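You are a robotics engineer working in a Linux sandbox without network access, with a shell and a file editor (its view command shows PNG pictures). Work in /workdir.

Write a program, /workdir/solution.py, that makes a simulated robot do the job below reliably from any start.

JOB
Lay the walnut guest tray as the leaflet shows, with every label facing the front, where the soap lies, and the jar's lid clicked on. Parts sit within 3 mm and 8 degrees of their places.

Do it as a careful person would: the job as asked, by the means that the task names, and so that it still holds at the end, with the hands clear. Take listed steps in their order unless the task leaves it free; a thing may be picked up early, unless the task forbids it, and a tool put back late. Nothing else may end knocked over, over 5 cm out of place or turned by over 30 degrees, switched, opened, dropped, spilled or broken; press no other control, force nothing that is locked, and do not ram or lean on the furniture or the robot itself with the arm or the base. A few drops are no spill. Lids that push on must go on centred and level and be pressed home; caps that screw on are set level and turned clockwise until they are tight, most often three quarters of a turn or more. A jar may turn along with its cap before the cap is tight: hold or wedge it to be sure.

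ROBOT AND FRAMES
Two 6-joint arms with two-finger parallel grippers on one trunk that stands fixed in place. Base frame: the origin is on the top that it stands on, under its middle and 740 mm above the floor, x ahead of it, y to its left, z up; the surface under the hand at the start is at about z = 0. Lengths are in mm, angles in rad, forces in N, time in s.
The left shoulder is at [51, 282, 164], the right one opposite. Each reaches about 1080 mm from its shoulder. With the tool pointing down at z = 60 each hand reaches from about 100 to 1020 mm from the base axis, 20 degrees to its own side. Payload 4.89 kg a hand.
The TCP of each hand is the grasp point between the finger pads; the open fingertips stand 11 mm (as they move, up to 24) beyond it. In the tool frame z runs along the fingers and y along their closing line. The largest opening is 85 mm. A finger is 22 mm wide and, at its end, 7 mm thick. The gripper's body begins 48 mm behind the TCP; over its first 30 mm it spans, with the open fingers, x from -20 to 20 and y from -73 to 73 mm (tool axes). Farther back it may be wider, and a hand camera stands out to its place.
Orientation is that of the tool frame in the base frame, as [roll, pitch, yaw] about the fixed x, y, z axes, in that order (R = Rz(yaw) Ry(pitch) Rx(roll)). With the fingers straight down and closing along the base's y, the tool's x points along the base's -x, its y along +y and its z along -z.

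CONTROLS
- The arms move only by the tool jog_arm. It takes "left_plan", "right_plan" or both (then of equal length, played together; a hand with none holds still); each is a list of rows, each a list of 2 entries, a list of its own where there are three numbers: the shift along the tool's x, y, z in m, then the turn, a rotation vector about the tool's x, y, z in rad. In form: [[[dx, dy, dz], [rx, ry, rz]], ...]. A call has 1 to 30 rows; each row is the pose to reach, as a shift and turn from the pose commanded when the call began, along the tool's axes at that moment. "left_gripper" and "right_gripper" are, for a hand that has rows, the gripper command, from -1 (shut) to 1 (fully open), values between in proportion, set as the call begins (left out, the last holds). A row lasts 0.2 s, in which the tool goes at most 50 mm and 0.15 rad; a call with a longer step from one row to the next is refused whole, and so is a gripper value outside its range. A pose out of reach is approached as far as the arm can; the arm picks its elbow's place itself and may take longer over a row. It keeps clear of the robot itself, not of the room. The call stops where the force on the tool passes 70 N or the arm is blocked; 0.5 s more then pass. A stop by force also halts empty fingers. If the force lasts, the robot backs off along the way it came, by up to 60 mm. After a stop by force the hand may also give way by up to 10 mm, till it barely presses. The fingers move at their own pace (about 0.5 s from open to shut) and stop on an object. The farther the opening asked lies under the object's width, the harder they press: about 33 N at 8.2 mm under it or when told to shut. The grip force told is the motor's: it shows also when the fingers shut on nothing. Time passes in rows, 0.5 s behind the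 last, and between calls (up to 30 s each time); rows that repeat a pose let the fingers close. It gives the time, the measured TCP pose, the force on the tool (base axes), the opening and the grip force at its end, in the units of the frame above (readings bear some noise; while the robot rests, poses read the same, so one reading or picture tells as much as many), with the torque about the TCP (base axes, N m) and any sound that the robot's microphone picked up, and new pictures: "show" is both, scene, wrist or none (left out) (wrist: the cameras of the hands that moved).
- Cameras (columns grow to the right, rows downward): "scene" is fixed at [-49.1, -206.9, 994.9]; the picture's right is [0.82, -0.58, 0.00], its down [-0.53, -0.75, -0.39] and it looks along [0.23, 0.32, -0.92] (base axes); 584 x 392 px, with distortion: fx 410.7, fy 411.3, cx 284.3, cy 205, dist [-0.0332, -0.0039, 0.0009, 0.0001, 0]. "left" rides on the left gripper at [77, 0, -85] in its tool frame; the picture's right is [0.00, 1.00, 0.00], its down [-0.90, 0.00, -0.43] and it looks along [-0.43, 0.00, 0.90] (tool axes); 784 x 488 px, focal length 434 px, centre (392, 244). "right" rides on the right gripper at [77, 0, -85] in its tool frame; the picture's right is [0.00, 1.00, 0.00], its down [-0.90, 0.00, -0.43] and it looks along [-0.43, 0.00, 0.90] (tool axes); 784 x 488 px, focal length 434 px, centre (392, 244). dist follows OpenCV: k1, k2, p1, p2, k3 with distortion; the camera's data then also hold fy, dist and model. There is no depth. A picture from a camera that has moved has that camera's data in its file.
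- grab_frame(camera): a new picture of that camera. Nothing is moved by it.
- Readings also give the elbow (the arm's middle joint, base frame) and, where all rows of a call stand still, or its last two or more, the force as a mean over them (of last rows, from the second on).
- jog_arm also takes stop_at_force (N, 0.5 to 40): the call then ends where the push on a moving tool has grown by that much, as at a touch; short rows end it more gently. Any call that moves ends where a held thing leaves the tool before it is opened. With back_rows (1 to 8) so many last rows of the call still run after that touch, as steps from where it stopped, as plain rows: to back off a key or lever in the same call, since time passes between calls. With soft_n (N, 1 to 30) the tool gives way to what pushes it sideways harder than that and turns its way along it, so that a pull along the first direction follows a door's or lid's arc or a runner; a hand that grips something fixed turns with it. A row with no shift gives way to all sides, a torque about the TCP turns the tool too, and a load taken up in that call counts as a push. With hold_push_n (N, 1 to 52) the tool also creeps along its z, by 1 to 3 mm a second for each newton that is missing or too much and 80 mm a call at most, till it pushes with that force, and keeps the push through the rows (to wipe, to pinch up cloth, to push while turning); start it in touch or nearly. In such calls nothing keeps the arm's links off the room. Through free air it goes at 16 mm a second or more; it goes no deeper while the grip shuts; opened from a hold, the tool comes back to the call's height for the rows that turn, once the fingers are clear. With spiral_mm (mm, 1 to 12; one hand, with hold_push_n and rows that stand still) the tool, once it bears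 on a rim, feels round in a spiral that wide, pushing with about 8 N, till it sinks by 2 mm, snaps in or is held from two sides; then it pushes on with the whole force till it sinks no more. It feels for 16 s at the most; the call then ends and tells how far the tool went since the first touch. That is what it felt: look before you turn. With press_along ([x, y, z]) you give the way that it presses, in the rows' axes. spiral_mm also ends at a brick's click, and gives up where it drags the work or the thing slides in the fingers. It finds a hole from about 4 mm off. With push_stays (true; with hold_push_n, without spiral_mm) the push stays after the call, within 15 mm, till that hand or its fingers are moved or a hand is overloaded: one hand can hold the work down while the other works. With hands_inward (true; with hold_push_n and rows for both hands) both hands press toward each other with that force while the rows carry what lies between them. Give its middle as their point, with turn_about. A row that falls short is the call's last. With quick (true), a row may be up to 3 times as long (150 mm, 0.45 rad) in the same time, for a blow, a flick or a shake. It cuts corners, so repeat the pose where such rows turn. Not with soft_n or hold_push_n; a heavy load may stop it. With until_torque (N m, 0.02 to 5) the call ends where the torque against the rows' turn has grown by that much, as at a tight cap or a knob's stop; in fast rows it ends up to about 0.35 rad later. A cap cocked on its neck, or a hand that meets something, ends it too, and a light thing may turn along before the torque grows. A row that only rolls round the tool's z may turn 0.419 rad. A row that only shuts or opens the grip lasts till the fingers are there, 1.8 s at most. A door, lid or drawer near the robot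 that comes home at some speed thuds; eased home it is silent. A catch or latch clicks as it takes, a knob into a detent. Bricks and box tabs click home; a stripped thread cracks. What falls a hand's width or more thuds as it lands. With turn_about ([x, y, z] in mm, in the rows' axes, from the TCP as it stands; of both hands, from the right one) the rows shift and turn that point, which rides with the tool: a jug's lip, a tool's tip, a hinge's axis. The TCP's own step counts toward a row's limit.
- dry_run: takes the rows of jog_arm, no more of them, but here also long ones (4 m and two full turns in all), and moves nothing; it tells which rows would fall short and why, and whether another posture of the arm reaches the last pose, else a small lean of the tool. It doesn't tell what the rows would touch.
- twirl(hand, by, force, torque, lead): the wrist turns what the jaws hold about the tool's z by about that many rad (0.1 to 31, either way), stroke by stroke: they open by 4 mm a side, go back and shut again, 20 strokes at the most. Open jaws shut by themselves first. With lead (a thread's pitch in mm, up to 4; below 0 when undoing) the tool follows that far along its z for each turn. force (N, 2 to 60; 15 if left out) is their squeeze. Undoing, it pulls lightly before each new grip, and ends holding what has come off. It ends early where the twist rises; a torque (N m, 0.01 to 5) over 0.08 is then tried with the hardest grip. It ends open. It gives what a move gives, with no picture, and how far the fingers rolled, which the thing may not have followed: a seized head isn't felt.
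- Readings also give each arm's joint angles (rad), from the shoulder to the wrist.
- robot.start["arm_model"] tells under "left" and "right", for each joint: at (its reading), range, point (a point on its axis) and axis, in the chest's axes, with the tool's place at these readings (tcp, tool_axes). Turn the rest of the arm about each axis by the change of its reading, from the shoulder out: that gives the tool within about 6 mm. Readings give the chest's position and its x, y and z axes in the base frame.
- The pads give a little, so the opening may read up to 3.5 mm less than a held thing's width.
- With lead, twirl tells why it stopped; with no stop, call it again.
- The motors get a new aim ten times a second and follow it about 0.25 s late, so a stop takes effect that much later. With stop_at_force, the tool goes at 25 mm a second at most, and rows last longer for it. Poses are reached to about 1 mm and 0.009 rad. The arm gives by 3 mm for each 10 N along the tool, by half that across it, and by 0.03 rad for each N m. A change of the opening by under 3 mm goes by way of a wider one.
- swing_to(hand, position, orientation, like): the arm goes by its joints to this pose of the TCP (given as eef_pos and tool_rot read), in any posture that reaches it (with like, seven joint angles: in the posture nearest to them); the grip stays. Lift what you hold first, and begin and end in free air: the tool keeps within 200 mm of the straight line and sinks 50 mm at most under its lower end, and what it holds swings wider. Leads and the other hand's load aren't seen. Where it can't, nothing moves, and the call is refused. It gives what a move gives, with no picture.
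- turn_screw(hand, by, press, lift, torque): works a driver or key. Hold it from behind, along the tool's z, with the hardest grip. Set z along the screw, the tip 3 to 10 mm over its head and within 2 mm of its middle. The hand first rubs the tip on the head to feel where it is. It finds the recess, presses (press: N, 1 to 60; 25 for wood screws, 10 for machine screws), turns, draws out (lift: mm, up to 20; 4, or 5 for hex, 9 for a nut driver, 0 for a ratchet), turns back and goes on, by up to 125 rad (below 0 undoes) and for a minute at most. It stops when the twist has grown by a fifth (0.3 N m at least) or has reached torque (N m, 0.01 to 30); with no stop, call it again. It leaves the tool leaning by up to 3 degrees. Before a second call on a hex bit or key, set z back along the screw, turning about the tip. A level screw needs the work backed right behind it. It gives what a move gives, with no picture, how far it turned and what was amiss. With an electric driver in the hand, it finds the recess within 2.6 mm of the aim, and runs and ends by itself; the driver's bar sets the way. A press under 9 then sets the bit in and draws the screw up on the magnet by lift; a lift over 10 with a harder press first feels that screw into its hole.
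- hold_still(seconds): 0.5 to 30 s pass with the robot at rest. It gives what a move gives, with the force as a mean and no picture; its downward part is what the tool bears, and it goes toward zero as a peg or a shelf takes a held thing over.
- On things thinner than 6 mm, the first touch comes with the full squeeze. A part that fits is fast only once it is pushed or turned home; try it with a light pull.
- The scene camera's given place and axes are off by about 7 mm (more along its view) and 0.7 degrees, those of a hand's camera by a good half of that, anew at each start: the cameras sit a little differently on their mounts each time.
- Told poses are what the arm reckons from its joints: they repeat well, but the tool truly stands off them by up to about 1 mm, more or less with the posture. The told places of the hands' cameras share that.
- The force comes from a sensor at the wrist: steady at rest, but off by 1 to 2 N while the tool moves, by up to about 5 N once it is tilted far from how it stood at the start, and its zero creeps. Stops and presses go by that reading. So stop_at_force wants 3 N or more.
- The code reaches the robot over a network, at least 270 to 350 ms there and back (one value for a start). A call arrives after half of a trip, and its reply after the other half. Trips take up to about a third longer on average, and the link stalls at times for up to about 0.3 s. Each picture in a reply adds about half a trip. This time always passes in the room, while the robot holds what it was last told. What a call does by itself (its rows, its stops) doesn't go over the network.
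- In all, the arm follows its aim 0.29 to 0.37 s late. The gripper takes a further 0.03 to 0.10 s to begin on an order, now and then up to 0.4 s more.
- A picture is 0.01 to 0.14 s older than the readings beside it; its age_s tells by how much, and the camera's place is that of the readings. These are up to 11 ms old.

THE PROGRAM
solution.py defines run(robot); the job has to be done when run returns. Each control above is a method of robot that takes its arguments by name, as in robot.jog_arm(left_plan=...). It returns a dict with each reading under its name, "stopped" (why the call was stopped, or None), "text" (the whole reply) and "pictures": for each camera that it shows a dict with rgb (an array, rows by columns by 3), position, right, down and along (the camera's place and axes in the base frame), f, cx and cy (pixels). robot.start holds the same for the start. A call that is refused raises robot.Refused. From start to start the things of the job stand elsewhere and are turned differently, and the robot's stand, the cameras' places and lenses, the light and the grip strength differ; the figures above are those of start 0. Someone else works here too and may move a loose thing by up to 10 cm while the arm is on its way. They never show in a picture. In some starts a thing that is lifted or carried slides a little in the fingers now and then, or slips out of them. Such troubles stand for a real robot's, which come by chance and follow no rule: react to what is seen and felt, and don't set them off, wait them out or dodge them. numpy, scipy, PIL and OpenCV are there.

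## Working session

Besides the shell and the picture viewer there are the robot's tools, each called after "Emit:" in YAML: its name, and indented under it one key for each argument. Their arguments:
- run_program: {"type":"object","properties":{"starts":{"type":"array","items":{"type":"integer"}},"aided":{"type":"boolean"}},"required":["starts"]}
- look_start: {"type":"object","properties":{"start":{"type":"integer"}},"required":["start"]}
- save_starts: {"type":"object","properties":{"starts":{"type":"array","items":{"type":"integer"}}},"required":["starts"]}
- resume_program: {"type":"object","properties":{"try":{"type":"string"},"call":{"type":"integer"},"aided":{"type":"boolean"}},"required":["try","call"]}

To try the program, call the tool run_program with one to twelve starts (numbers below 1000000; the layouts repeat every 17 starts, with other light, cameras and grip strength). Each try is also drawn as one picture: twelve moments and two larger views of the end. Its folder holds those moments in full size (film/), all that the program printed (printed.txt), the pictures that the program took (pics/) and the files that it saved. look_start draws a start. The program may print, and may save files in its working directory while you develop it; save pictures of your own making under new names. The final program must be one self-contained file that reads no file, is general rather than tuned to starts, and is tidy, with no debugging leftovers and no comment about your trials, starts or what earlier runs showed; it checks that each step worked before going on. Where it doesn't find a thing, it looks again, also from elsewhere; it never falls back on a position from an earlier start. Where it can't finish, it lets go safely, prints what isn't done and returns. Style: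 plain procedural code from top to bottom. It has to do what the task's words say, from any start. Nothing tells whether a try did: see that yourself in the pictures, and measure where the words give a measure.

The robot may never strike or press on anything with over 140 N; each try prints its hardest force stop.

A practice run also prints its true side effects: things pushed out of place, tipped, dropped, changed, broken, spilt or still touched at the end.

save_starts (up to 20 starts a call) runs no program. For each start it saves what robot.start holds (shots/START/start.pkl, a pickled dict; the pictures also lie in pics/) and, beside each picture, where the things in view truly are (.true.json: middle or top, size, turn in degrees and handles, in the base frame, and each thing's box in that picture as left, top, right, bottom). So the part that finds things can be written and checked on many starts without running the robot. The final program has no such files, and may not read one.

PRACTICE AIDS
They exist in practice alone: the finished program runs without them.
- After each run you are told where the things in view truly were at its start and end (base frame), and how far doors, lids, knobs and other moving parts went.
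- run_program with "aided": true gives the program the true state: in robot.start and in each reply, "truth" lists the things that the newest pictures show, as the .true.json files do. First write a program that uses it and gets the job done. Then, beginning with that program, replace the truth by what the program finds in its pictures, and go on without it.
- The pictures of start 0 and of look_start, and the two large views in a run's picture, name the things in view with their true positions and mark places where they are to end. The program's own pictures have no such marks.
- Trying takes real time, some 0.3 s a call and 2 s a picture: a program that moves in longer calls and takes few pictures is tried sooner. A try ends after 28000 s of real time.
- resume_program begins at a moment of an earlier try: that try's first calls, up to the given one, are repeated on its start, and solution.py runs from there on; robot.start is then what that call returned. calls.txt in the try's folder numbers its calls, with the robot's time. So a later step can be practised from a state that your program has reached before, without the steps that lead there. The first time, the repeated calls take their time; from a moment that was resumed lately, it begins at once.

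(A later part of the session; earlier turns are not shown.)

```bash
cd /workdir && ls && wc -l src/*.py && cat src/a_model.py && cat src/e_find.py
```

```text
dev
log.txt
pics
runs
shots
solution.py
src
start0
tmp
   300 src/a_model.py
   246 src/b_motion.py
   145 src/c_camera.py
   188 src/d_see.py
   381 src/e_find.py
   230 src/f_search.py
   169 src/g_plan.py
   312 src/h_handle.py
  1971 total
"""Lay the walnut guest tray as its leaflet shows.

Lengths are in mm, angles in rad unless named otherwise, and poses are 4 x 4 matrices.  A part's
frame has its origin under the middle of its foot, z up and the label facing -y.  The guest tray's
frame has its front, where the soap lies, at -y.  `cell` is a dict of all that is known so far.
"""
import itertools
import re

import cv2
import numpy as np
from scipy.spatial.transform import Rotation

# ---------------------------------------------------------------------------------- the things

TRAY_TOP, POCKET_FLOOR = 21.0, 6.0
SUPPLY_TOP, SUPPLY_FLOOR = 14.0, 4.0
JAR_HEIGHT, JAR_MOUTH = 46.0, 19.2
LID_PLUG = 7.0

# A block is (half x, half y, bottom, top, corner radius) and a label (half width, bottom, top).  A part's
# pocket (half x, half y, corner radius) lies at its place in the tray; grips are heights of the fingertips.
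BOTTLE = dict(blocks=[(15, 15, 0, 66, 3.0), (10.5, 10.5, 66, 82, 10.5)], label=(11.3, 22.5, 58),
              pocket=(15.6, 15.6, 0), grips=(36, 46))
PARTS = {
    "lotion": dict(BOTTLE, place=(-98.5, 31)),
    "rinse": dict(BOTTLE, place=(-45.5, 31)),
    "dental kit": dict(blocks=[(22, 12, 0, 90, 0)], label=(18.4, 52, 87), pocket=(22.6, 12.6, 0), grips=(48, 62),
                       place=(20, 31)),
    "shower cap": dict(blocks=[(22, 12, 0, 62, 0)], label=(18.4, 24, 59), pocket=(22.6, 12.6, 0), grips=(26, 38),
                       place=(90, 31)),
    "soap": dict(blocks=[(29, 18, 0, 30, 0)], label=(25.4, 1, 27), pocket=(29.6, 18.6, 0), grips=(7, 18),
                 place=(55, -31)),
    "jar": dict(blocks=[(22.5, 22.5, 0, JAR_HEIGHT, 22.5)], pocket=(23.1, 23.1, 23.1), grips=(8, 19, 28), place=(-71, -28)),
    "lid": dict(blocks=[(22.5, 22.5, LID_PLUG, 17, 22.5), (18.5, 18.5, 0, LID_PLUG, 18.5)], grips=(3, 11)),
}
# The lines of print on the soap's label: half width, height and darkness.
SOAP_PRINT = ((10, 23.5, 0.7), (6, 17, 1), (6.5, 11.8, 1), (5, 6.6, 0.6))
THINGS = ("leaflet", "tray", "supply", "rinse", "dental kit", "shower cap", "soap", "lid", "lotion", "jar")
TRAY_BLOCK = (128, 61, 0, TRAY_TOP, 0)
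SUPPLY_HALF = (150, 80)
LEAFLET_HALF, LEAFLET_LENGTH, LEAFLET_TOP = 210, 302, 265

# ---------------------------------------------------------------------------------- the robot

HANDS = ("left", "right")
MIRROR = {"left": np.array([1, -1, 1, 1.0]), "right": np.ones(4)}
SHOULDER = np.array([60, -420, 164.0])
UPPER_ARM, FOREARM, SIDEWAYS, WRIST, TOOL = 425, 392, 134, 100, 242
JOINT_LOW = np.array([-2.85, -1.55, 0.55, 0.15, 0.35, -2.98])
JOINT_HIGH = np.array([2.85, 1.85, 2.75, 4.65, 2.79, 2.98])
JOINT_SWEEP = np.array([550, 550, 450, 280, 280, 100.0])
UPRIGHT = np.array([0.0, -0.3, 0.9, 0.6, np.pi / 2, 0.0])
LEANING_BACK = np.array([0.0, -0.5, 1.1, 0.6, np.pi / 2, 0.0])
FULL_OPENING = 85.0
PAD_MIDDLE = 8.0
FAR = 40.0
BETWEEN_ARMS, WITHIN_ARM = 38.0, 26.0
HOUSING = 88.0
LEAST_REACH = 85.0
ROOM_PADDING = np.array([28, 38, 25, 25, 12, 8, 8, 0, 0.0])


class Trouble(Exception):
    """A step did not work."""


def pose(place=(0, 0, 0), yaw=0.0, pitch=0.0, roll=0.0):
    """Poses from places and angles about z, y and x; the arguments broadcast."""
    place = np.asarray(place, float)
    angles = np.stack(np.broadcast_arrays(roll, pitch, yaw, place[..., 0])[:3], -1)
    out = np.zeros(angles.shape[:-1] + (4, 4))
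    out[..., :3, :3] = Rotation.from_euler("xyz", angles.reshape(-1, 3)).as_matrix().reshape(out[..., :3, :3].shape)
    out[..., :3, 3] = place
    out[..., 3, 3] = 1
    return out


def nudge(change):
    """The pose of a shift followed by a rotation vector."""
    out = pose(change[:3])
    out[:3, :3] = Rotation.from_rotvec(change[3:]).as_matrix()
    return out


def change_of(frame):
    """The shift and rotation vector of a pose."""
    return np.r_[frame[:3, 3], Rotation.from_matrix(frame[:3, :3]).as_rotvec()]


def inverse(frame):
    return np.linalg.inv(frame)


def apply(frame, points):
    return np.asarray(points, float) @ np.swapaxes(frame[..., :3, :3], -1, -2) + (
        frame[..., None, :3, 3] if frame.ndim > 2 else frame[:3, 3])


def raised(frame, height):
    return pose((0, 0, height)) @ frame


def yaw_of(frame):
    return np.arctan2(frame[1, 0], frame[0, 0])


def unit(vectors):
    return vectors / np.maximum(np.linalg.norm(vectors, axis=-1, keepdims=True), 1e-9)


DOWN = pose(pitch=np.pi)
LEAFLET_FACE = pose((0, -21, 134.5), roll=np.pi / 3)


def links(hand, joints):
    """The tool's poses and the arm's capsules (start, end, radius) for rows of joint angles."""
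    q = np.atleast_2d(joints).T
    turret = pose(SHOULDER, yaw=q[0])
    upper = turret @ pose((0, 138, 0), pitch=q[1])
    fore = upper @ pose((0, -131, UPPER_ARM), pitch=q[2])
    wrist = fore @ pose((0, 127, FOREARM), pitch=-q[3])
    tool = wrist @ pose((WRIST, 0, 0), roll=np.pi / 2 - q[4]) @ pose((0, 0, -TOOL), yaw=-q[5]) @ DOWN
    mirror = MIRROR[hand]
    capsules = [(apply(link, [a])[:, 0] * mirror[:3], apply(link, [b])[:, 0] * mirror[:3], radius)
                for link, a, b, radius in (
                    (upper, (0, -100, 0), (0, 20, 0), 60), (upper, (0, 0, 0), (0, 0, 400), 50),
                    (fore, (0, 0, 0), (0, 150, 0), 60), (fore, (0, 0, 10), (0, 0, 390), 40),
                    (wrist, (0, -147, 0), (0, 0, 0), 42), (wrist, (-18, 0, 0), (100, 0, 0), 42),
                    (tool, (0, 0, -262), (0, 0, -135), 41))]
    return tool * mirror * mirror[:, None], capsules


def solve(hand, tools):
    """Joint angles for tool poses, and which of these are within the arm's range."""
    mirror = MIRROR[hand]
    tools = np.reshape(tools, (-1, 4, 4)) * mirror * mirror[:, None]
    wrist = tools[:, :3, 3] - TOOL * tools[:, :3, 2] - SHOULDER
    radius = np.maximum(np.hypot(wrist[:, 0], wrist[:, 1]), SIDEWAYS)
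    turret = np.arctan2(wrist[:, 1], wrist[:, 0]) - np.arcsin(SIDEWAYS / radius)
    rest = pose(yaw=-turret) @ tools @ DOWN
    pitch, roll = np.arctan2(rest[:, 0, 2], rest[:, 2, 2]), -np.arcsin(np.clip(rest[:, 1, 2], -1, 1))
    spin = inverse(pose(pitch=pitch, roll=roll)) @ rest
    out = np.sqrt(radius ** 2 - SIDEWAYS ** 2) - WRIST * np.cos(pitch)
    up = wrist[:, 2] + WRIST * np.sin(pitch)
    elbow = np.arccos(np.clip((out ** 2 + up ** 2 - UPPER_ARM ** 2 - FOREARM ** 2) / (2 * UPPER_ARM * FOREARM), -1, 1))
    lean = np.arctan2(out, up) - np.arctan2(FOREARM * np.sin(elbow), UPPER_ARM + FOREARM * np.cos(elbow))
    joints = np.stack([turret, lean, elbow, lean + elbow - pitch, np.pi / 2 - roll,
                       -np.arctan2(spin[:, 1, 0], spin[:, 0, 0])], 1)
    return joints, (radius > np.hypot(SIDEWAYS, LEAST_REACH)) & (joints > JOINT_LOW).all(1) & (joints < JOINT_HIGH).all(1)


def tip_reach(opening):
    """How far the fingertips stand beyond the TCP."""
    return np.sqrt(57.15 ** 2 - (opening / 2 - 5) ** 2) - 32.1


def hand_balls(opening):
    """The gripper with its camera as balls (x, y, z, radius) in the tool frame."""
    side, tip = opening / 2, tip_reach(opening)
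    crank = np.radians(39 - 46 * opening / FULL_OPENING)
    outer = np.linspace((side + 25, tip - 46), (30.6 + 33 * np.cos(crank), -83.5 + 33 * np.sin(crank)), 4)
    inner = np.linspace((side + 8, tip - 42), (12.7, -77), 4)
    finger = [(x, side + 3.5, tip - 3, 3.5) for x in (-8, 0, 8)]
    finger += [(x, side + 6.5, tip - back, 6.5) for x in (-5, 5) for back in (11, 20, 29)]
    finger += [(x, y, z, 9) for x in (-8, 8) for y, z in outer]
    finger += [(x, y, z, 7) for x in (-13, 0, 13) for y, z in inner]
    finger += [(0, 12, -68, 20), (0, 24, -84, 20), (-43, 8, -98, 17), (-43, 8, -113, 17)]
    ring = [(27 * np.cos(a), 27 * np.sin(a), -114, 12) for a in np.arange(8) * np.pi / 4]
    return np.vstack([finger, np.multiply(finger, (1, -1, 1, 1)), ring, [(82, 0, -100, 20), (53, 0, -115, 10)]])


# ---------------------------------------------------------------------------------- the room

def solid(frame, block, swell=0.0):
    """A box with round upright edges, as (pose of its middle, half sizes, corner radius, swell)."""
    half_x, half_y, bottom, top, corner = block
    return frame @ pose((0, 0, (bottom + top) / 2)), np.array([half_x, half_y, (top - bottom) / 2]), corner, swell


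def rod(start, end, radius):
    along = np.subtract(end, start)
    frame = pose(start, np.arctan2(along[1], along[0]), np.arctan2(np.hypot(along[0], along[1]), along[2]))
    return solid(frame, (0, 0, 0, np.linalg.norm(along), 0), radius)


MAST = [solid(pose(), (50, 50, 0, 45, 50)), solid(pose(), (43, 43, 45, 86, 43)),
        solid(pose((-10, 0, 0)), (86, 26, 85, 107, 6)), solid(pose((-79, 0, 0)), (35, 35, 85, 120, 35)),
        rod((0, 0, 107), (-150, 0, 770), 17), solid(pose((-150, 0, 0)), (70, 90, 740, 900, 0))]
PEDESTALS = {hand: [solid(pose(SHOULDER * MIRROR[hand][:3] * (1, 1, 0)), block)
                    for block in ((76, 76, 0, 60, 76), (63, 63, 60, 235, 63))] for hand in HANDS}
ENVELOPE = [solid(pose((x, y, 0)), (half_x, half_y, 0, 2000, 0)) for x, y, half_x, half_y in (
    (740, 0, 100, 900), (-430, 0, 100, 900), (0, 845, 900, 100), (0, -845, 900, 100))]


def solids_of(name, frame):
    if name in PARTS:
        return [solid(frame, block) for block in PARTS[name]["blocks"]]
    if name == "tray":
        return [solid(frame, TRAY_BLOCK)]
    if name == "leaflet":
        return [solid(frame @ LEAFLET_FACE, (LEAFLET_HALF, LEAFLET_LENGTH / 2, -10, 0, 0), 6),
                solid(frame @ pose((0, 60, 0)), (LEAFLET_HALF, 40, 0, 200, 0)),
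                solid(frame @ pose((0, 75, 0)), (LEAFLET_HALF, 25, 0, LEAFLET_TOP, 0))]
    x, y = SUPPLY_HALF
    return [solid(frame, (x, y, 0, SUPPLY_FLOOR, 10))] + [
        solid(frame @ pose((side * a, side * b, 0)), (c, d, 0, SUPPLY_TOP, 0))
        for side in (-1, 1) for a, b, c, d in ((x - 2.5, 0, 2.5, y), (0, y - 2.5, x, 2.5))]


def arm_solids(hand, joints):
    tool, capsules = links(hand, joints)
    return [rod(a[0], b[0], radius) for a, b, radius in capsules] + [
        solid(tool[0], (20, 75, -104, 24, 0)), solid(tool[0] @ pose((22, 0, 0)), (80, 20, -125, -82, 0))]


def other_hand(hand):
    return HANDS[hand == "left"]


def things(cell, without=()):
    """The solids of all that stands on the counter."""
    return [shape for name, frame in cell["poses"].items() if name not in without for shape in solids_of(name, frame)]


def widened(cell, name):
    """A thing's solids, the wider the more its pose is in doubt."""
    return [(frame, half + max(cell["doubts"][name] - 2, 0) * np.sqrt(1.0001 - frame[2, :3] ** 2), corner, swell)
            for frame, half, corner, swell in solids_of(name, cell["poses"][name])]


def room_of(cell, without=()):
    """The solids that an arm keeps clear of."""
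    return ENVELOPE + [shape for name in cell["poses"] if name not in without for shape in widened(cell, name)]


def distance(points, solids, beyond=FAR):
    """The signed distance of points from the nearest solid, told no farther than `beyond`."""
    flat = points.reshape(-1, 3)
    out = np.full(len(flat), float(beyond))
    for frame, half, corner, swell in solids:
        span = np.abs(frame[:3, :3]) @ half + swell + beyond
        near = np.flatnonzero(np.abs(flat[:, 2] - frame[2, 3]) < span[2])
        near = near[(np.abs(flat[near, :2] - frame[:2, 3]) < span[:2]).all(1)]
        x, y, z = (np.abs((flat[near] - frame[:3, 3]) @ frame[:3, :3]) - half + (corner, corner, 0)).T
        side = np.hypot(np.maximum(x, 0), np.maximum(y, 0)) + np.minimum(np.maximum(x, y), 0) - corner
        gap = np.hypot(np.maximum(side, 0), np.maximum(z, 0)) + np.minimum(np.maximum(side, z), 0) - swell
        out[near] = np.minimum(out[near], gap)
    return out.reshape(points.shape[:-1])


def hull_points(name):
    """Points on a part's upright edges and sides."""
    points = []
    for half_x, half_y, bottom, top, corner in PARTS[name]["blocks"]:
        ring = ([(corner * np.cos(a), corner * np.sin(a)) for a in np.arange(8) * np.pi / 4] if corner == half_x else
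                list(itertools.product((-half_x, 0, half_x), (-half_y, 0, half_y))))
        points += [(x, y, z) for x, y in ring for z in np.linspace(bottom, top, 2 + int((top - bottom) / 25))]
    return np.array(points)


def arm_balls(hand, joints, opening, load=None):
    """An arm with its hand and load as balls: centres for each posture, radii and link numbers."""
    tool, capsules = links(hand, joints)
    centres = [np.linspace(a, b, 2 + int(np.linalg.norm(b[0] - a[0]) / radius * 1.5), axis=1) for a, b, radius in capsules]
    radii = [np.full(chain.shape[1], radius) for chain, (_, _, radius) in zip(centres, capsules)]
    balls, load = hand_balls(opening), np.zeros((0, 3)) if load is None else load
    centres += [apply(tool, balls[:, :3]), apply(tool, load)]
    radii += [balls[:, 3], np.zeros(len(load))]
    return np.hstack(centres), np.hstack(radii), np.repeat(np.arange(9), [len(sizes) for sizes in radii])


def gap_between_arms(hand, balls, other_joints):
    centres, radii, _ = balls
    return (distance(centres, arm_solids(other_hand(hand), other_joints), 130) - radii).min(1) - BETWEEN_ARMS


def clearance(hand, joints, opening, room, load=None, floor=0.0, other_joints=None):
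    """For each posture, the least gap to the room, the robot itself, the arm's dead centre and the other arm."""
    balls = centres, radii, link = arm_balls(hand, joints, opening, load)
    over_counter = (link > 1) | (np.cumsum(link == 1) > 2)
    _, lean, elbow, wrist = np.atleast_2d(joints).T[:4, :, None]
    reach = UPPER_ARM * np.sin(lean) + FOREARM * np.sin(lean + elbow) + WRIST * np.cos(lean + elbow - wrist)
    gaps = [np.minimum(reach - LEAST_REACH, FAR)]
    for solids, chosen, padding in (
            (room, over_counter, ROOM_PADDING[link]), (MAST, link >= 0, 5 * (link < 7)),
            (PEDESTALS[hand], link > 1, 18 * (link < 8)), (PEDESTALS[other_hand(hand)], link > 1, BETWEEN_ARMS)):
        sizes = (radii + padding)[chosen]
        gaps.append(distance(centres[:, chosen], solids, FAR + sizes.max()) - sizes)
    gaps.append((centres[..., 2] - radii)[:, link > 6] - floor)
    capsules = links(hand, joints)[1]
    for index, first in ((0, 4), (1, 4), (3, 6)):
        a, b, radius = capsules[index]
        offset, axis = centres[:, link >= first] - a[:, None], (b - a)[:, None]
        along = np.clip((offset * axis).sum(-1) / (axis * axis).sum(-1), 0, 1)
        sizes = np.where(link == 8, ROOM_PADDING[max(index, 1)], radii + WITHIN_ARM)[link >= first]
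        gaps.append(np.linalg.norm(offset - along[..., None] * axis, axis=-1) - sizes - radius)
    if other_joints is not None:
        gaps.append(gap_between_arms(hand, balls, other_joints)[:, None])
    return np.hstack(gaps).min(1)
< truncated lines 320-428 >
...ow = np.clip(pixels, 0, np.subtract(view["size"], 1)).astype(int).T
            gap = (gaps[row, column] + np.linalg.norm(pixels - np.c_[column, row], axis=1)) * depth / view["focal"][0]
            near, hidden = gap < 3.5 * step, depth > depths[row // 4, column // 4]
            chosen = chosen[(depth > 20) & (near & ~hidden if name in PARTS else near | hidden & (middle is not patches[0][0]))]
        tiles = chosen[:, :2] // (16 * step) @ (1, 1000)
        for tile in np.unique(tiles):
            centre = chosen[tiles == tile].mean(0)
            scores = sweep(view, name, pose(centre) @ rest, chosen[tiles == tile] - centre, depths, 0.7 * step)
            found.append((scores.max(), pose(chosen[tiles == tile][scores.argmax()]) @ rest))
    best = []
    for score, frame in sorted(found, key=lambda entry: -entry[0]):
        if len(best) < 4 and score > 0.25 and all(np.abs(change_of(inverse(frame) @ other) / np.repeat(
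                [step, turn_step(name)], 3)).max() > 2.5 for other in best):
            best.append(frame)
    return best


def doubt_from(cell, view, name, frame):
    """How far off (mm) this view may place a thing: the more so, the farther away and the lower the camera is."""
    ray = camera_of(view)[:3, 3] - middle_of(name, frame)
    return cell["errors"][view["camera"]] * np.linalg.norm(ray) / np.sqrt(max(unit(ray)[2], 0.2))


def flattened(name, before, after):
    """The second pose with the height and the lean of the first."""
    start, end = middle_of(name, before), middle_of(name, after)
    return pose((*end[:2], start[2]), yaw_of(after @ inverse(before))) @ pose(-start) @ before


def refine(cell, view, name, frame, depths, reach):
    """A thing's pose near `frame`, and what the view shows of it there."""
    hiders, doubt = things(cell, [name]), doubt_from(cell, view, name, frame)
    start = home_in(view, name, frame, depths, reach)
    height, lean = (6, 0.15) if name in cell["fallen"] and name not in cell["poses"] else (doubt / 2, doubt / 1000)
    size = np.linalg.norm(np.ptp(project(view, apply(start, DRAWINGS[name][0][0]))[0], axis=0))
    reaches = np.geomspace(np.clip(cell["errors"][view["camera"]] * size, 4, 12), 1.5, 6)
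    fitted = fit([view], name, start, hiders, (6, 6, height, lean, lean, 0.2), None, reaches)
    seen, edges, colour = judge(view, name, fitted, hiders)
    least_edges, least_colour = FEATURES_NEEDED[name]
    if name == "lotion" and view["camera"] == "scene":
        least_edges = EDGES_IF_FAINT
    return dict(frame=flattened(name, start, fitted), fitted=fitted, seen=seen, merit=edges + 0.3 * (colour + seen),
                shown=seen > 0.4 and edges > least_edges and colour > least_colour, sharp=seen > 0.6 and edges > 0.9,
                missing=edges < least_edges - 0.25 or (edges < 0.9 and colour < least_colour / 3))


def has_room(cell, name, frame):
    """Whether a part could be at this pose, as nothing else is there."""
    taken = things(cell, [name, "tray", "supply"]) + MAST + PEDESTALS["left"] + PEDESTALS["right"]
    return name not in PARTS or distance(middle_of(name, frame), taken) > -2


def find(cell, view, name, depths):
    """The best sighting of an upright thing anywhere in the view, or None."""
    sightings = [refine(cell, view, name, frame, depths, 1.2 * SEARCH_STEP[name]) for frame in proposals(cell, view, name, depths)]
    return max((sighting for sighting in sightings if sighting["shown"] and has_room(cell, name, sighting["frame"])),
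               key=lambda sighting: sighting["merit"], default=None)


def note_hints(cell, view, name, depths):
    """Note where the view shows something like a fallen part, and how promising each such hint is."""
    frames = proposals(cell, view, name, depths) + proposals(cell, view, name, depths, True)
    frames += [place_of(cell, name)] if ("jar" if name == "lid" else "tray") in cell["poses"] else []
    for frame in frames:
        sighting = refine(cell, view, name, frame, depths, 1.2 * SEARCH_STEP[name])
        if sighting["seen"] > 0.4 and has_room(cell, name, frame):
            away = np.linalg.norm(frame[:2, 3] - cell["last seen"].get(name, frame)[:2, 3])
            promise = sighting["merit"] + sweep(view, name, frame, np.zeros((1, 3)), depths, 2.8)[0] - away / 1000
            cell["hints"][name].append((promise, frame))


def attitudes(name):
    """Turns spread evenly over all those that a part's outline tells apart."""
    sides = LOOKS_THE_SAME.get(name, 2)
    index = np.arange(80 if name in LOOKS_THE_SAME else 40)
    spins = pose(yaw=np.arange(16 // sides if sides else 1) * np.pi / 8)
    return (pose(yaw=2.4 * index, pitch=np.arccos(1 - (index + 0.5) / 40))[:, None] @ spins).reshape(-1, 4, 4)


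def cube(count):
    """The whole-numbered points of a cube that reaches this far from the origin."""
    return np.array(list(itertools.product(range(-count, count + 1), repeat=3)))


def best_attitude(cell, views, name, middle):
    """The pose near `middle`, turned any way, that best matches the views, and its lead over the same pose end for end."""
    hiders, centred = things(cell, [name]), pose(-middle_of(name, np.eye(4)))
    depths = [depth_picture(view, view["blockers"] + hiders) for view in views]

    def scores(frame, shifts, blur):
        return np.mean([sweep(view, name, frame, shifts, depth, blur) for view, depth in zip(views, depths)], axis=0)

    def ranked(frames, shifts, blur):
        table = np.array([scores(frame @ centred, shifts, blur) for frame in frames])
        return [pose(shifts[table[k].argmax()]) @ frames[k] for k in np.argsort(-table.max(1))]

    def polished(frame):
        for step in (3.5, 2.0):
            frame = ranked([frame @ nudge(np.r_[0, 0, 0, turn * step / 20]) for turn in cube(1)], cube(1) * step, 0.7 * step)[0]
        frame = fit(views, name, frame @ centred, hiders, (8, 8, 8, 0.3, 0.3, 0.3), None, (6, 5, 4, 3, 2, 2, 1.5))
        edges = np.mean([judge(view, name, frame, hiders)[1] for view in views])
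        return edges + scores(frame, np.zeros((1, 3)), 1.0)[0] / 2, frame

    found = [polished(frame) for frame in ranked(pose(middle) @ attitudes(name), cube(3) * 6.0, 4.2)[:8]]
    found += [polished(frame @ inverse(centred) @ DOWN) for _, frame in found]
    rating, best = max(found, key=lambda entry: entry[0])
    return best, rating - max((other for other, frame in found if frame[:3, 2] @ best[:3, 2] < 0), default=0)


def levelled(cell, name, frame):
    """A part's pose laid flat on the ground, as far as it nearly is so."""
    middle, up = pose(middle_of(name, frame)), frame[2, :3]
    faces = np.array([unit(up * (1, 1, 0)), (0, 0, np.sign(up[2]))]) if is_round(name) else np.diag(np.sign(up))
    turn = np.cross(frame[:3, :3] @ faces[np.argmax(faces @ up)], (0, 0, 1))
    if np.linalg.norm(turn) < 0.08:
        frame = middle @ nudge(np.r_[0, 0, 0, turn]) @ inverse(middle) @ frame
    step = step_to_ground(cell, name, frame)
    return raised(frame, step) if abs(step) < 2.5 else frame


def gap_between(name, first, second):
    """How far the corners of a thing lie apart in two poses."""
    corners = DRAWINGS[name][0][0]
    return np.linalg.norm(apply(first, corners) - apply(second, corners), axis=1).max()


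def set_pose(cell, name, frame, doubt):
    """Note a thing's pose; the parts laid in the guest tray go with it."""
    if name == "tray":
        for part in cell["placed"]:
            cell["poses"][part] = frame @ inverse(cell["poses"]["tray"]) @ cell["poses"][part]
    cell["poses"][name], cell["doubts"][name] = frame, doubt


def lose(cell, name, frame):
    """Note that a thing is no longer where it was last known to be; one that a hand came near may have fallen."""
    if name in cell["examined"]:
        cell["fallen"].add(name)
    cell["poses"].pop(name, None)
    cell["examined"].discard(name)
    cell["placed"].discard(name)
    cell["last seen"][name], cell["hints"][name] = frame, []


def step_to_ground(cell, name, frame):
    """How far a part at this pose has to rise to rest on the ground under its middle."""
    lowest = min(apply(frame, corners)[:, 2].min() for corners, _, _ in DRAWINGS[name])
    return ground(cell, name, middle_of(name, frame)[None])[0] - lowest


def follow(cell, view, name, robot_depths):
    """Bring what is known of one thing up to date with a view."""
    if name in PARTS and name in cell["poses"] and name not in cell["examined"] | cell["fallen"]:
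        step = step_to_ground(cell, name, cell["poses"][name])
        set_pose(cell, name, raised(cell["poses"][name], step), cell["doubts"][name] + abs(step))
    known = cell["poses"].get(name)
    expected = 1.0 if known is None else judge(view, name, known, things(cell, [name]))[0]
    if expected < 0.4:
        return
    depths = np.minimum(robot_depths, depth_picture(view, things(cell, [name])))
    if known is not None:
        doubt, near = cell["doubts"][name], doubt_from(cell, view, name, known)
        sighting = refine(cell, view, name, known, depths, doubt + near + 3)
        if sighting["shown"] or sighting["sharp"]:
            view["shown"][name] = sighting
            fresh = near / sighting["seen"]
            if fresh < 1.3 * doubt or gap_between(name, known, sighting["frame"]) > 1.5 * (doubt + fresh):
                set_pose(cell, name, sighting["frame"], fresh)
        if not sighting["missing"] or expected < 0.6 or near > max(doubt, 9) or name == "leaflet":
            return
    sighting = None if name in cell["fallen"] else find(cell, view, name, depths)
    if sighting is not None:
        view["shown"][name] = sighting
        cell["examined"].discard(name)
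        set_pose(cell, name, sighting["frame"], doubt_from(cell, view, name, sighting["frame"]) / sighting["seen"])
        return
    if known is not None and name in PARTS:
        lose(cell, name, known)
    if name in cell["fallen"]:
        note_hints(cell, view, name, depths)


def follow_held(cell, view, hand):
    """Measure how the part that a hand holds has slid between the pads and, if that is far, how it has turned."""
    (name, in_hand), tool = cell["held"][hand], view["tool"]
    between_fingers, hiders = view | {"blockers": [], "closing line": tool[:3, 1]}, things(cell, ["tray", "supply", "leaflet"])
    depths, level = depth_picture(between_fingers, hiders), tool @ pose(pitch=np.arctan2(-tool[2, 0], -tool[2, 2]))
    pads = pose((0, 0, tip_reach(held_width(cell, hand)) - PAD_MIDDLE))
    for turns, aside, limit in ((np.zeros(1), 3, FAR_SLIDE), (np.arange(-8, 9) / 10, 6, np.inf)):
        shifts = np.mgrid[-aside:aside + 0.1:1.0, -1.6:1.7:0.8, -3:30:1.0].reshape(3, -1).T
        starts, costs = tool @ pads @ pose(pitch=turns) @ inverse(pads) @ in_hand, np.abs(shifts) @ (0.02, 0, 0.004)
        shifts = shifts @ level[:3, :3].T
        scores = np.array([sweep(between_fingers, name, start, shifts, depths, 0.4) for start in starts]) - costs
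        turn, shift = np.unravel_index(scores.argmax(), scores.shape)
        frame = fit([between_fingers], name, pose(shifts[shift]) @ starts[turn], hiders,
                    (0.3, 1, 1.5, 0.003, 0.008, 0.003), level, (5, 4, 3, 2.5, 2, 2))
        _, edges, colour = judge(between_fingers, name, frame, hiders)
        if edges > 0.45 and colour > 0.15 and gap_between(name, tool @ in_hand, frame) < limit:
            cell["held"][hand] = name, inverse(tool) @ frame
            view["shown"][name] = dict(frame=frame)
            break
    view["blockers"] += [(*shape[:3], 1.5) for shape in solids_of(name, tool @ cell["held"][hand][1])]


def follow_tray(cell, view):
    """Correct the guest tray's pose from as much of it as a close view shows."""
    hiders, known = things(cell, ["tray"]), cell["poses"]["tray"]
    fitted = fit([view], "tray", known, hiders, (2, 2, 0.5, 0.001, 0.001, 0.02), None, (8, 6, 4, 3, 2, 2))
    tray = flattened("tray", known, fitted)
    if judge(view, "tray", tray, hiders)[1] > 0.6:
        set_pose(cell, "tray", tray, 1.5)


def study(cell, view):
    """Bring what is known of all the things up to date with a view."""
    prepare(cell, view)
    for hand, held in cell["held"].items():
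        if held and hand == view["camera"]:
            follow_held(cell, view, hand)
    robot_depths = depth_picture(view, view["blockers"])
    for name in THINGS:
        if name not in cell["placed"] and name not in [held[0] for held in cell["held"].values() if held]:
            follow(cell, view, name, robot_depths)
    return view


def look(cell, camera):
    return study(cell, snap(cell, camera))


def twins(name):
    """The turns that leave a labelled part's outline as it is."""
    if name in LOOKS_THE_SAME:
        return pose(yaw=np.arange(4) * np.pi / 2)
    middle = pose(middle_of(name, np.eye(4)))
    return middle @ pose(yaw=np.array([0, np.pi, 0, np.pi]), pitch=np.array([0, 0, np.pi, np.pi])) @ inverse(middle)


def label_in_sight(cell, view, name, frame):
    """The points of a part's label that the view shows, and how good a look at the label that is."""
    half, bottom, top = PARTS[name]["label"]
    x, z = np.mgrid[2 - half:half - 2:7j, bottom + 2:top - 2:7j].reshape(2, -1)
    points = apply(frame, np.c_[x, np.full(len(x), -PARTS[name]["blocks"][0][1] - 0.5), z])
    facing = unit(camera_of(view)[:3, 3] - points.mean(0)) @ -frame[:3, 1]
    points = points[in_sight(view, points, things(cell, [name]))]
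    return points, np.clip(facing / 0.2 - 1, 0, 1) * min(len(points) / 25, 1)


def print_match(view, frame):
    """How well the view shows the lines of print on the soap's label at this pose."""
    z, x = np.mgrid[4:26:0.5, -15:15:0.5]
    lines = sum(dark * (np.abs(x) < half) * np.exp(-((z - height) / 1.8) ** 2) for half, height, dark in SOAP_PRINT)
    face, matches = np.dstack([x, np.full(x.shape, -PARTS["soap"]["blocks"][0][1]), z]), []
    for shift in itertools.product((-1, 0, 1), (0,), (-1.2, -0.6, 0, 0.6, 1.2)):
        light = sample(view["signal"], project(view, apply(frame, face + shift))[0])[..., 0]
        ink = np.percentile(light, 80, axis=1)[:, None] - light
        matches.append(unit((ink - ink.mean()).ravel()) @ unit((lines - lines.mean()).ravel()))
    return max(matches)


def label_evidence(cell, views, name, frame):
    """From 1, where the views show the label at this pose, to -1, where they show a bare side."""
    total, weight = 0.0, 0.0
    for view in views:
        points, worth = label_in_sight(cell, view, name, frame)
        if worth > 0:
            column, row = project(view, points)[0].round().astype(int).T
            matches = view["matches"][:, row, column].mean(1)
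            total += worth * (matches[COLOUR_INDEX["black" if name == "lotion" else "pale"]] - matches[COLOUR_INDEX[name]])
            if name == "soap" and name in cell["fallen"]:
                total += worth * 3 * (print_match(view, frame) - print_match(view, frame @ twins(name)[2]))
            weight += worth
    return total / max(weight, 0.8)
```

```bash
cd /workdir && cat tmp/t8.py && cat dev/rep.py && cat src/d_see.py
```

```text
import sys; sys.path.insert(0,'/workdir/dev')
from rep import *
import time
for spec in sys.argv[1:]:
    run,name,ids=spec.split(':'); keep=load(run); last=None; ids=eval(ids); V=[]
    for i in range(len(keep)):
        t=[t for t in keep[i]['truth'] or [] if NAMES.get(t['name'])==name]
        last=t[0] if t else last
        if i not in ids or len(V)>=3: continue
        cell,v=get(keep,i); c=np.array(last['centre'])
        if in_sight(v,c[None],things(cell,[name]),border=30)[0] and np.linalg.norm(camera_of(v)[:3,3]-c)<(700 if len(ids)<5 else 400): V.append(v); cc=cell; tr=last
    for off in ((8,-7,-5),(50,40,0)):
        t=time.time(); f,lead=best_attitude(cc,V,name,np.array(tr['centre'])+off); hid=things(cc,[name])
        J=np.median([judge(view, name, fit([view], name, f, hid, (1, 1, 1, 0.01, 0.01, 0.01)), hid) for view in V],axis=0); g=levelled(cc,name,f)
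        print(run[-3:],name,tr['centre'],'tilt',tr['tilt'],[v['camera'][0] for v in V],round(time.time()-t),'s',middle_of(name,g).round(1),round(np.degrees(np.arccos(f[2,2]))),round(np.degrees(np.arccos(min(1,g[2,2])))),'lead',round(lead,2),J)
    if name=='soap':
        cc['poses'][name]=g=levelled(cc,name,best_attitude(cc,V,name,np.array(tr['centre']))[0]); cc['fallen'].add(name); print(label_odds(cc,V,name),(g@twins(name))[:,2,2])
"""Replay saved views of a run."""
import os,sys,glob,pickle
os.environ['OMP_NUM_THREADS']='1';os.environ['OPENBLAS_NUM_THREADS']='1'
sys.path.insert(0,'/workdir/dev')
from core import *
import core
np.set_printoptions(suppress=True,precision=2,linewidth=170)
NAMES={'walnut guest tray':'tray','body lotion bottle':'lotion','mouth rinse bottle':'rinse','dental kit carton':'dental kit','shower cap carton':'shower cap','wrapped face soap':'soap','cotton pad jar':'jar','bamboo jar lid':'lid','guest tray leaflet':'leaflet','white supply tray':'supply'}
class R: start={}
def load(run):
    return pickle.load(open(glob.glob(f'/workdir/runs/{run}/views.pkl')[0],'rb'))
def get(keep,i,prep=True):
    k=keep[i]; v=dict(k); v['rgb']=cv2.imdecode(k['jpg'],1); v['shown']={}; v['blockers']=list(k['blockers'])
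    cell=new_cell(R); cell.update({a:(b.copy() if hasattr(b,'copy') else b) for a,b in k['cell'].items()})
    cell['fallen']=set(cell['fallen']); cell['tints'].update({a:list(b) for a,b in k['tints'].items()})
    if prep: prepare(cell,v)
    return cell,v
def truth(v):
    out={}
    for t in v['truth'] or []:
        n=NAMES.get(t['name'])
        if n:
            h={'tray':10.5,'supply':7,'leaflet':133}.get(n) or max(b[3] for b in PARTS[n]['blocks'])/2
            out[n]=pose(np.array(t['centre'])-(0,0,h),np.radians(t['yaw'])) if t['tilt']<20 else None
    return out
def draw(v,frames,img=None,colour=(255,0,0),scale=1):
    img=cv2.resize(v['rgb'],None,fx=scale,fy=scale,interpolation=cv2.INTER_CUBIC) if img is None else img
    for n,f in frames.items():
        if f is None: continue
        p,o,_=outline(v,n,f,120)
        if len(p)==0: continue
        for (x,y),d in zip(*project(v,p)):
            if d>20 and abs(x)<5000 and abs(y)<5000: cv2.circle(img,(int((x+.5)*scale),int((y+.5)*scale)),1 if scale>2 else 0,colour,-1)
    return img
def crop(v,img,n,f,r=60,scale=1,size=240):
    (x,y),_=project(v,middle_of(n,f)); 
    return cv2.resize(cv2.getRectSubPix(img,(2*r*scale,2*r*scale),(float(x*scale),float(y*scale))),(size,size),interpolation=cv2.INTER_AREA)
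def text(img,s,y=14):
    cv2.putText(img,s,(3,y),0,.45,(0,0,0),3);cv2.putText(img,s,(3,y),0,.45,(255,255,0),1); return img
def sheet(imgs,cols,path='/workdir/tmp/a.png'):
    h=max(i.shape[0] for i in imgs);w=max(i.shape[1] for i in imgs)
    out=np.zeros((-(-len(imgs)//cols)*h,cols*w,3),np.uint8)
    for k,i in enumerate(imgs): out[k//cols*h:k//cols*h+i.shape[0],k%cols*w:k%cols*w+i.shape[1]]=i
    cv2.imwrite(path,out[...,::-1])


# ---------------------------------------------------------------------------------- seeing edges and colours

# Colours against the counter's, as log(red / green) and log(blue / green): the middle, the spread, how the
# second goes with the first, and the range of log brightness.
COLOURS = {
    "white": ((-0.045, 0.095), (0.04, 0.045), 0, (-0.8, 1.0)),
    "pale": ((-0.01, 0.02), (0.11, 0.17), 0, (-1.7, 1.0)),
    "black": ((-0.04, 0.1), (0.1, 0.14), 0, (-4.0, -0.7)),
    "tray": ((0.28, -0.15), (0.25, 0.075), -1, (-3.5, -0.35)),
    "lotion": ((0.04, -0.1), (0.06, 0.05), 0, (-1.3, 0.6)),
    "rinse": ((-0.75, 0.08), (0.36, 0.15), 0, (-2.0, 0.4)),
    "dental kit": ((-0.34, 0.53), (0.16, 0.2), 0, (-2.0, 0.4)),
    "shower cap": ((0.37, 0.16), (0.1, 0.09), 0, (-1.4, 0.4)),
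    "soap": ((0.12, -0.7), (0.09, 0.2), 0, (-1.4, 0.5)),
    "lid": ((0.18, -0.31), (0.06, 0.09), 0, (-1.2, 0.4)),
}
# An edge without a colour may yet be known to be brighter or darker inside than outside.
COLOUR_INDEX = {colour: index for index, colour in enumerate(list(COLOURS) + [None, "brighter", "darker"])}
OUTWARD_RISE = np.r_[np.zeros(len(COLOURS) + 1), -1, 1]


def ring(half_x, half_y, corner, height):
    """The corners of a level rectangle with rounded corners."""
    angles = (np.arange(4)[:, None] + np.linspace(0, 1, 11 if corner > 6 else 4)) * np.pi / 2
    middles = np.array([(1, 1), (-1, 1), (-1, -1), (1, -1)])[:, None] * (half_x - corner, half_y - corner)
    flat = (middles + corner * np.stack([np.cos(angles), np.sin(angles)], -1)).reshape(-1, 2)
    return np.c_[flat, np.full(len(flat), height)]


def body(block, bevel=0.0):
    """The corners of a block whose top and bottom edges are rounded by `bevel`."""
    half_x, half_y, bottom, top, corner = block
    return np.vstack([ring(half_x - inset, half_y - inset, max(corner, bevel) - inset, height)
                      for inset, rise in bevel * np.array([(1, 0), (0.5, 0.134), (0.134, 0.5), (0, 1)])
                      for height in (bottom + rise, top - rise)])


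def drawing_of(name):
    """A thing's edges, as (corners, colour inside, and the normal of their face, or None for a body's silhouette)."""
    up = np.array([0, 0, 1.0])
    if name == "tray":
        pockets = [ring(*part["pocket"], TRAY_TOP) + (*part["place"][:2], 0) for part in PARTS.values() if "pocket" in part]
        return [(body(TRAY_BLOCK), "tray", None)] + [(pocket, None, up) for pocket in pockets]
    if name == "supply":
        return [(ring(*SUPPLY_HALF, 12, SUPPLY_TOP), "white", up)]
    if name == "leaflet":
        slanted = np.array([(0, 0, 0), (77, -16, 0), (92, 10, 0), (15, 25, 0)])
        printed_trays = [slanted + (-197, 34, 0), slanted + (-96, 23, 0), slanted + (5, 24, 0), ring(45, 22, 0, 0) + (151, -87, 0)]
        return [(apply(LEAFLET_FACE, corners), colour, LEAFLET_FACE[:3, 2]) for corners, colour in zip(
            [ring(LEAFLET_HALF, LEAFLET_LENGTH / 2, 0, 0)] + printed_trays, ["white"] + ["tray"] * 4)]
    first, *others = PARTS[name]["blocks"]
    if name == "jar":
        return [(body(first), "white", None), (ring(*first[:2], first[4], JAR_HEIGHT), "brighter", up),
                (ring(JAR_MOUTH, JAR_MOUTH, JAR_MOUTH, JAR_HEIGHT), "darker", up), (ring(*first[:2], first[4], 0), None, -up)]
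    half_x, half_y, _, top, corner = others[0] if name in ("lotion", "rinse") else first
    crease = (ring(half_x - 0.6, half_y - 0.6, max(corner - 0.6, 0.4), top), None, up)
    if name == "lid":
        return [(body(block, 0.5), "lid", None) for block in (first, *others)] + [crease]
    if others:
        return [(body(first, first[4]), name, None), (body(others[0], 1.0), "black", None), crease]
    return [(body(first, 1.0), name, None), crease]


DRAWINGS = {name: drawing_of(name) for name in THINGS}


def outline(view, name, frame, count=160):
    """Points on a thing's edges as the view should show them, with their outward directions and colours."""
    eye, own = camera_of(view)[:3, 3], solids_of(name, frame) if name in PARTS else []
    loops = []
    for index, (corners, colour, normal) in enumerate(DRAWINGS[name]):
        corners = apply(frame, corners)
        if normal is None:
            axes = np.linalg.svd((corners.mean(0) - eye)[None])[2]
            rays = (corners - eye) @ axes.T
            corners = corners[cv2.convexHull((1000 * rays[:, 1:] / rays[:, :1]).astype(np.float32), returnPoints=False)[:, 0]]
        elif unit(eye - corners.mean(0)) @ frame[:3, :3] @ normal < 0.1:
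            continue
        sides = np.roll(corners, -1, 0) - corners
        lengths = np.linalg.norm(np.cross(sides, unit(corners - eye)), axis=1)
        loops.append((corners, sides, lengths, colour, own[:index] + own[index + 1:] if normal is None else []))
    spacing, found = sum(loop[2].sum() for loop in loops) / count, [(np.zeros((0, 3)),) * 2 + (np.zeros(0, int),)]
    for corners, sides, lengths, colour, hiders in loops:
        marks = np.arange(spacing / 2, lengths.sum(), spacing)
        side = np.searchsorted(np.cumsum(lengths), marks)
        points = corners[side] + sides[side] * (1 - (np.cumsum(lengths)[side] - marks) / lengths[side])[:, None]
        outward = unit(np.cross(points - eye, sides[side]))
        outward *= np.sign(((points - corners.mean(0)) * outward).sum(1))[:, None]
        shown = ~blocked(eye, points + outward, hiders)
        found.append((points[shown], outward[shown], np.full(shown.sum(), COLOUR_INDEX[colour])))
    return [np.concatenate(column) for column in zip(*found)]


def sample(image, pixels):
    """An image's values at rows of pixel positions."""
    return cv2.remap(image, np.clip(pixels, -9, 9999).astype(np.float32), None, cv2.INTER_LINEAR, borderMode=cv2.BORDER_REPLICATE)


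def prepare(cell, view):
    """Add to a view its smoothed picture, its slopes and how well each pixel matches each colour."""
    smooth = cv2.GaussianBlur(view["rgb"].astype(np.float32), (0, 0), 0.8)
    red, green, blue = cv2.split(np.log(cv2.GaussianBlur(smooth, (0, 0), 0.7) + 1))
    tint = np.dstack([red - green, blue - green])
    spots = counter_grid() * (1, 1, 0)
    spots = spots[(spots[:, 0] > 0) & (spots[:, 0] < 400) & (distance(spots, things(cell)) > 15)]
    pixels = project(view, spots[in_sight(view, spots, things(cell))])[0].astype(int)
    known = cell["tints"][view["camera"]]
    known += tint[pixels[:, 1], pixels[:, 0]].tolist()
    tints = np.array(known[:1500] or [(0.05, -0.15)])
    crowd = (np.abs(tints[:, None] - tints[::5]).max(2) < 0.025).sum(1)
    tint -= np.median(tints[np.abs(tints - tints[crowd.argmax()]).max(1) < 0.04], axis=0).astype(np.float32)
    bare = np.abs(tint).max(2) < 0.03
    light = green - (np.percentile(green[bare], 70) if bare.mean() > 0.03 else 5.0)
    matches = []
    for middle, spread, slant, (low, high) in COLOURS.values():
        redder, bluer = cv2.split(tint - np.float32(middle))
        off = (redder / spread[0]) ** 2 + ((bluer - slant * redder) / spread[1]) ** 2
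        matches.append(np.exp(-off * off / 4) * np.clip(np.minimum(light - low, high - light) / 0.3 + 0.5, 0, 1))
    red, green, blue = cv2.split(smooth)
    view["signal"] = np.dstack([(red + 2 * green + blue) / 4, 1.2 * (red - green), 1.2 * (blue - green)])
    view["matches"] = np.stack(matches + [np.zeros_like(green)] * 3).astype(np.float32)


def edge_offsets(view, points, outward, colours, reach):
    """How far outward (px) the nearest clear edge lies from each point, its strength, and the pixels in a mm."""
    pixels = project(view, points)[0]
    step = project(view, points + outward)[0] - pixels
    scale = np.linalg.norm(step, axis=1)
    marks = np.arange(-round(2 * reach) - 3, round(2 * reach) + 4) / 2
    profile = sample(view["signal"], pixels[:, None] + marks[:, None] * (step / scale[:, None])[:, None])
    rises = profile[:, 2:] - profile[:, :-2]
    slope = np.linalg.norm(rises, axis=2) * (rises[..., 0] * OUTWARD_RISE[colours, None] >= 0)
    before, here, after = slope[:, :-2], slope[:, 1:-1], slope[:, 2:]
    merit = np.sqrt(here) * (here >= before) * (here > after) * np.exp(-0.5 * (marks[2:-2] / reach) ** 2)
    rows, best = np.arange(len(points)), merit.argmax(1)
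    before, here, after = before[rows, best], here[rows, best], after[rows, best]
    offsets = marks[2:-2][best] + 0.25 * (before - after) / np.minimum(before - 2 * here + after, -1e-6) * (merit.max(1) > 0)
    return offsets, (merit.max(1) > 0) * here / (profile[..., 0].mean(1) + 25), scale


def trust(view, outward):
    """The weights of edges: little for those of a held part that run along the pads, which blur them."""
    return 1 - 0.75 * (outward @ view.get("closing line", np.zeros(3))) ** 2


def edge_terms(view, name, frame, hiders, reach):
    """For the edges in sight: points, pixels of offset per mm of shift, offsets (px) and weights."""
    points, outward, colours = outline(view, name, frame, 500 if name == "tray" else 200)
    seen = in_sight(view, points + outward, hiders)
    if seen.sum() < 8:
        return np.zeros((0, 3)), np.zeros((0, 3)), np.zeros(0), np.zeros(0)
    offsets, strength, scale = edge_offsets(view, points[seen], outward[seen], colours[seen], reach)
    weights = trust(view, outward[seen]) * np.clip(strength / 0.04 - 0.3, 0, 1) / (1 + (offsets / (0.4 * reach)) ** 2)
    return points[seen], outward[seen] * scale[:, None], offsets, weights


def by_change(frame, points, gradients):
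    """How edge offsets answer to a small change of a pose, given in its own axes."""
    return np.c_[gradients @ frame[:3, :3], np.cross(points - frame[:3, 3], gradients) @ frame[:3, :3]]


def fit(views, name, frame, hiders, spread, axes=None, reaches=(4, 3, 2, 1.5, 1.5)):
    """The pose that best matches the edges in these views; it may change along `axes` by about `spread`."""
    axes = pose(apply(frame, DRAWINGS[name][0][0]).mean(0)) if axes is None else axes
    change, prior = np.zeros(6), np.diag(4 / np.square(spread))
    for reach in reaches:
        moved = axes @ nudge(change) @ inverse(axes) @ frame
        points, gradients, offsets, weights = map(np.concatenate, zip(*(
            edge_terms(view, name, moved, hiders, reach) for view in views)))
        rows = by_change(axes, points, gradients)
        change += np.linalg.solve(rows.T * weights @ rows + prior, rows.T * weights @ offsets - prior @ change)
    return axes @ nudge(change) @ inverse(axes) @ frame


def judge(view, name, frame, hiders):
    """What share of a thing's outline is in sight, and what share of that shows an edge, and its colour."""
    points, outward, colours = outline(view, name, frame)
    seen = in_sight(view, points + outward, hiders)
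    if seen.sum() < 16:
        return 0.0, 0.0, 0.0
    points, outward, colours = points[seen], outward[seen], colours[seen]
    offsets, strength, scale = edge_offsets(view, points, outward, colours, 1.5)
    sharp = (np.abs(offsets) < 1.0 + 0.1 * scale) * np.clip(strength / 0.015 - 0.7, 0, 1)
    column, row = project(view, points - outward * (1.0 + 1.5 / scale[:, None]))[0].round().astype(int).T
    inside = view["matches"][colours, row.clip(0, view["size"][1] - 1), column.clip(0, view["size"][0] - 1)]
    return seen.mean(), sharp.mean(), inside.sum() / max((colours < len(COLOURS)).sum(), 1)
```

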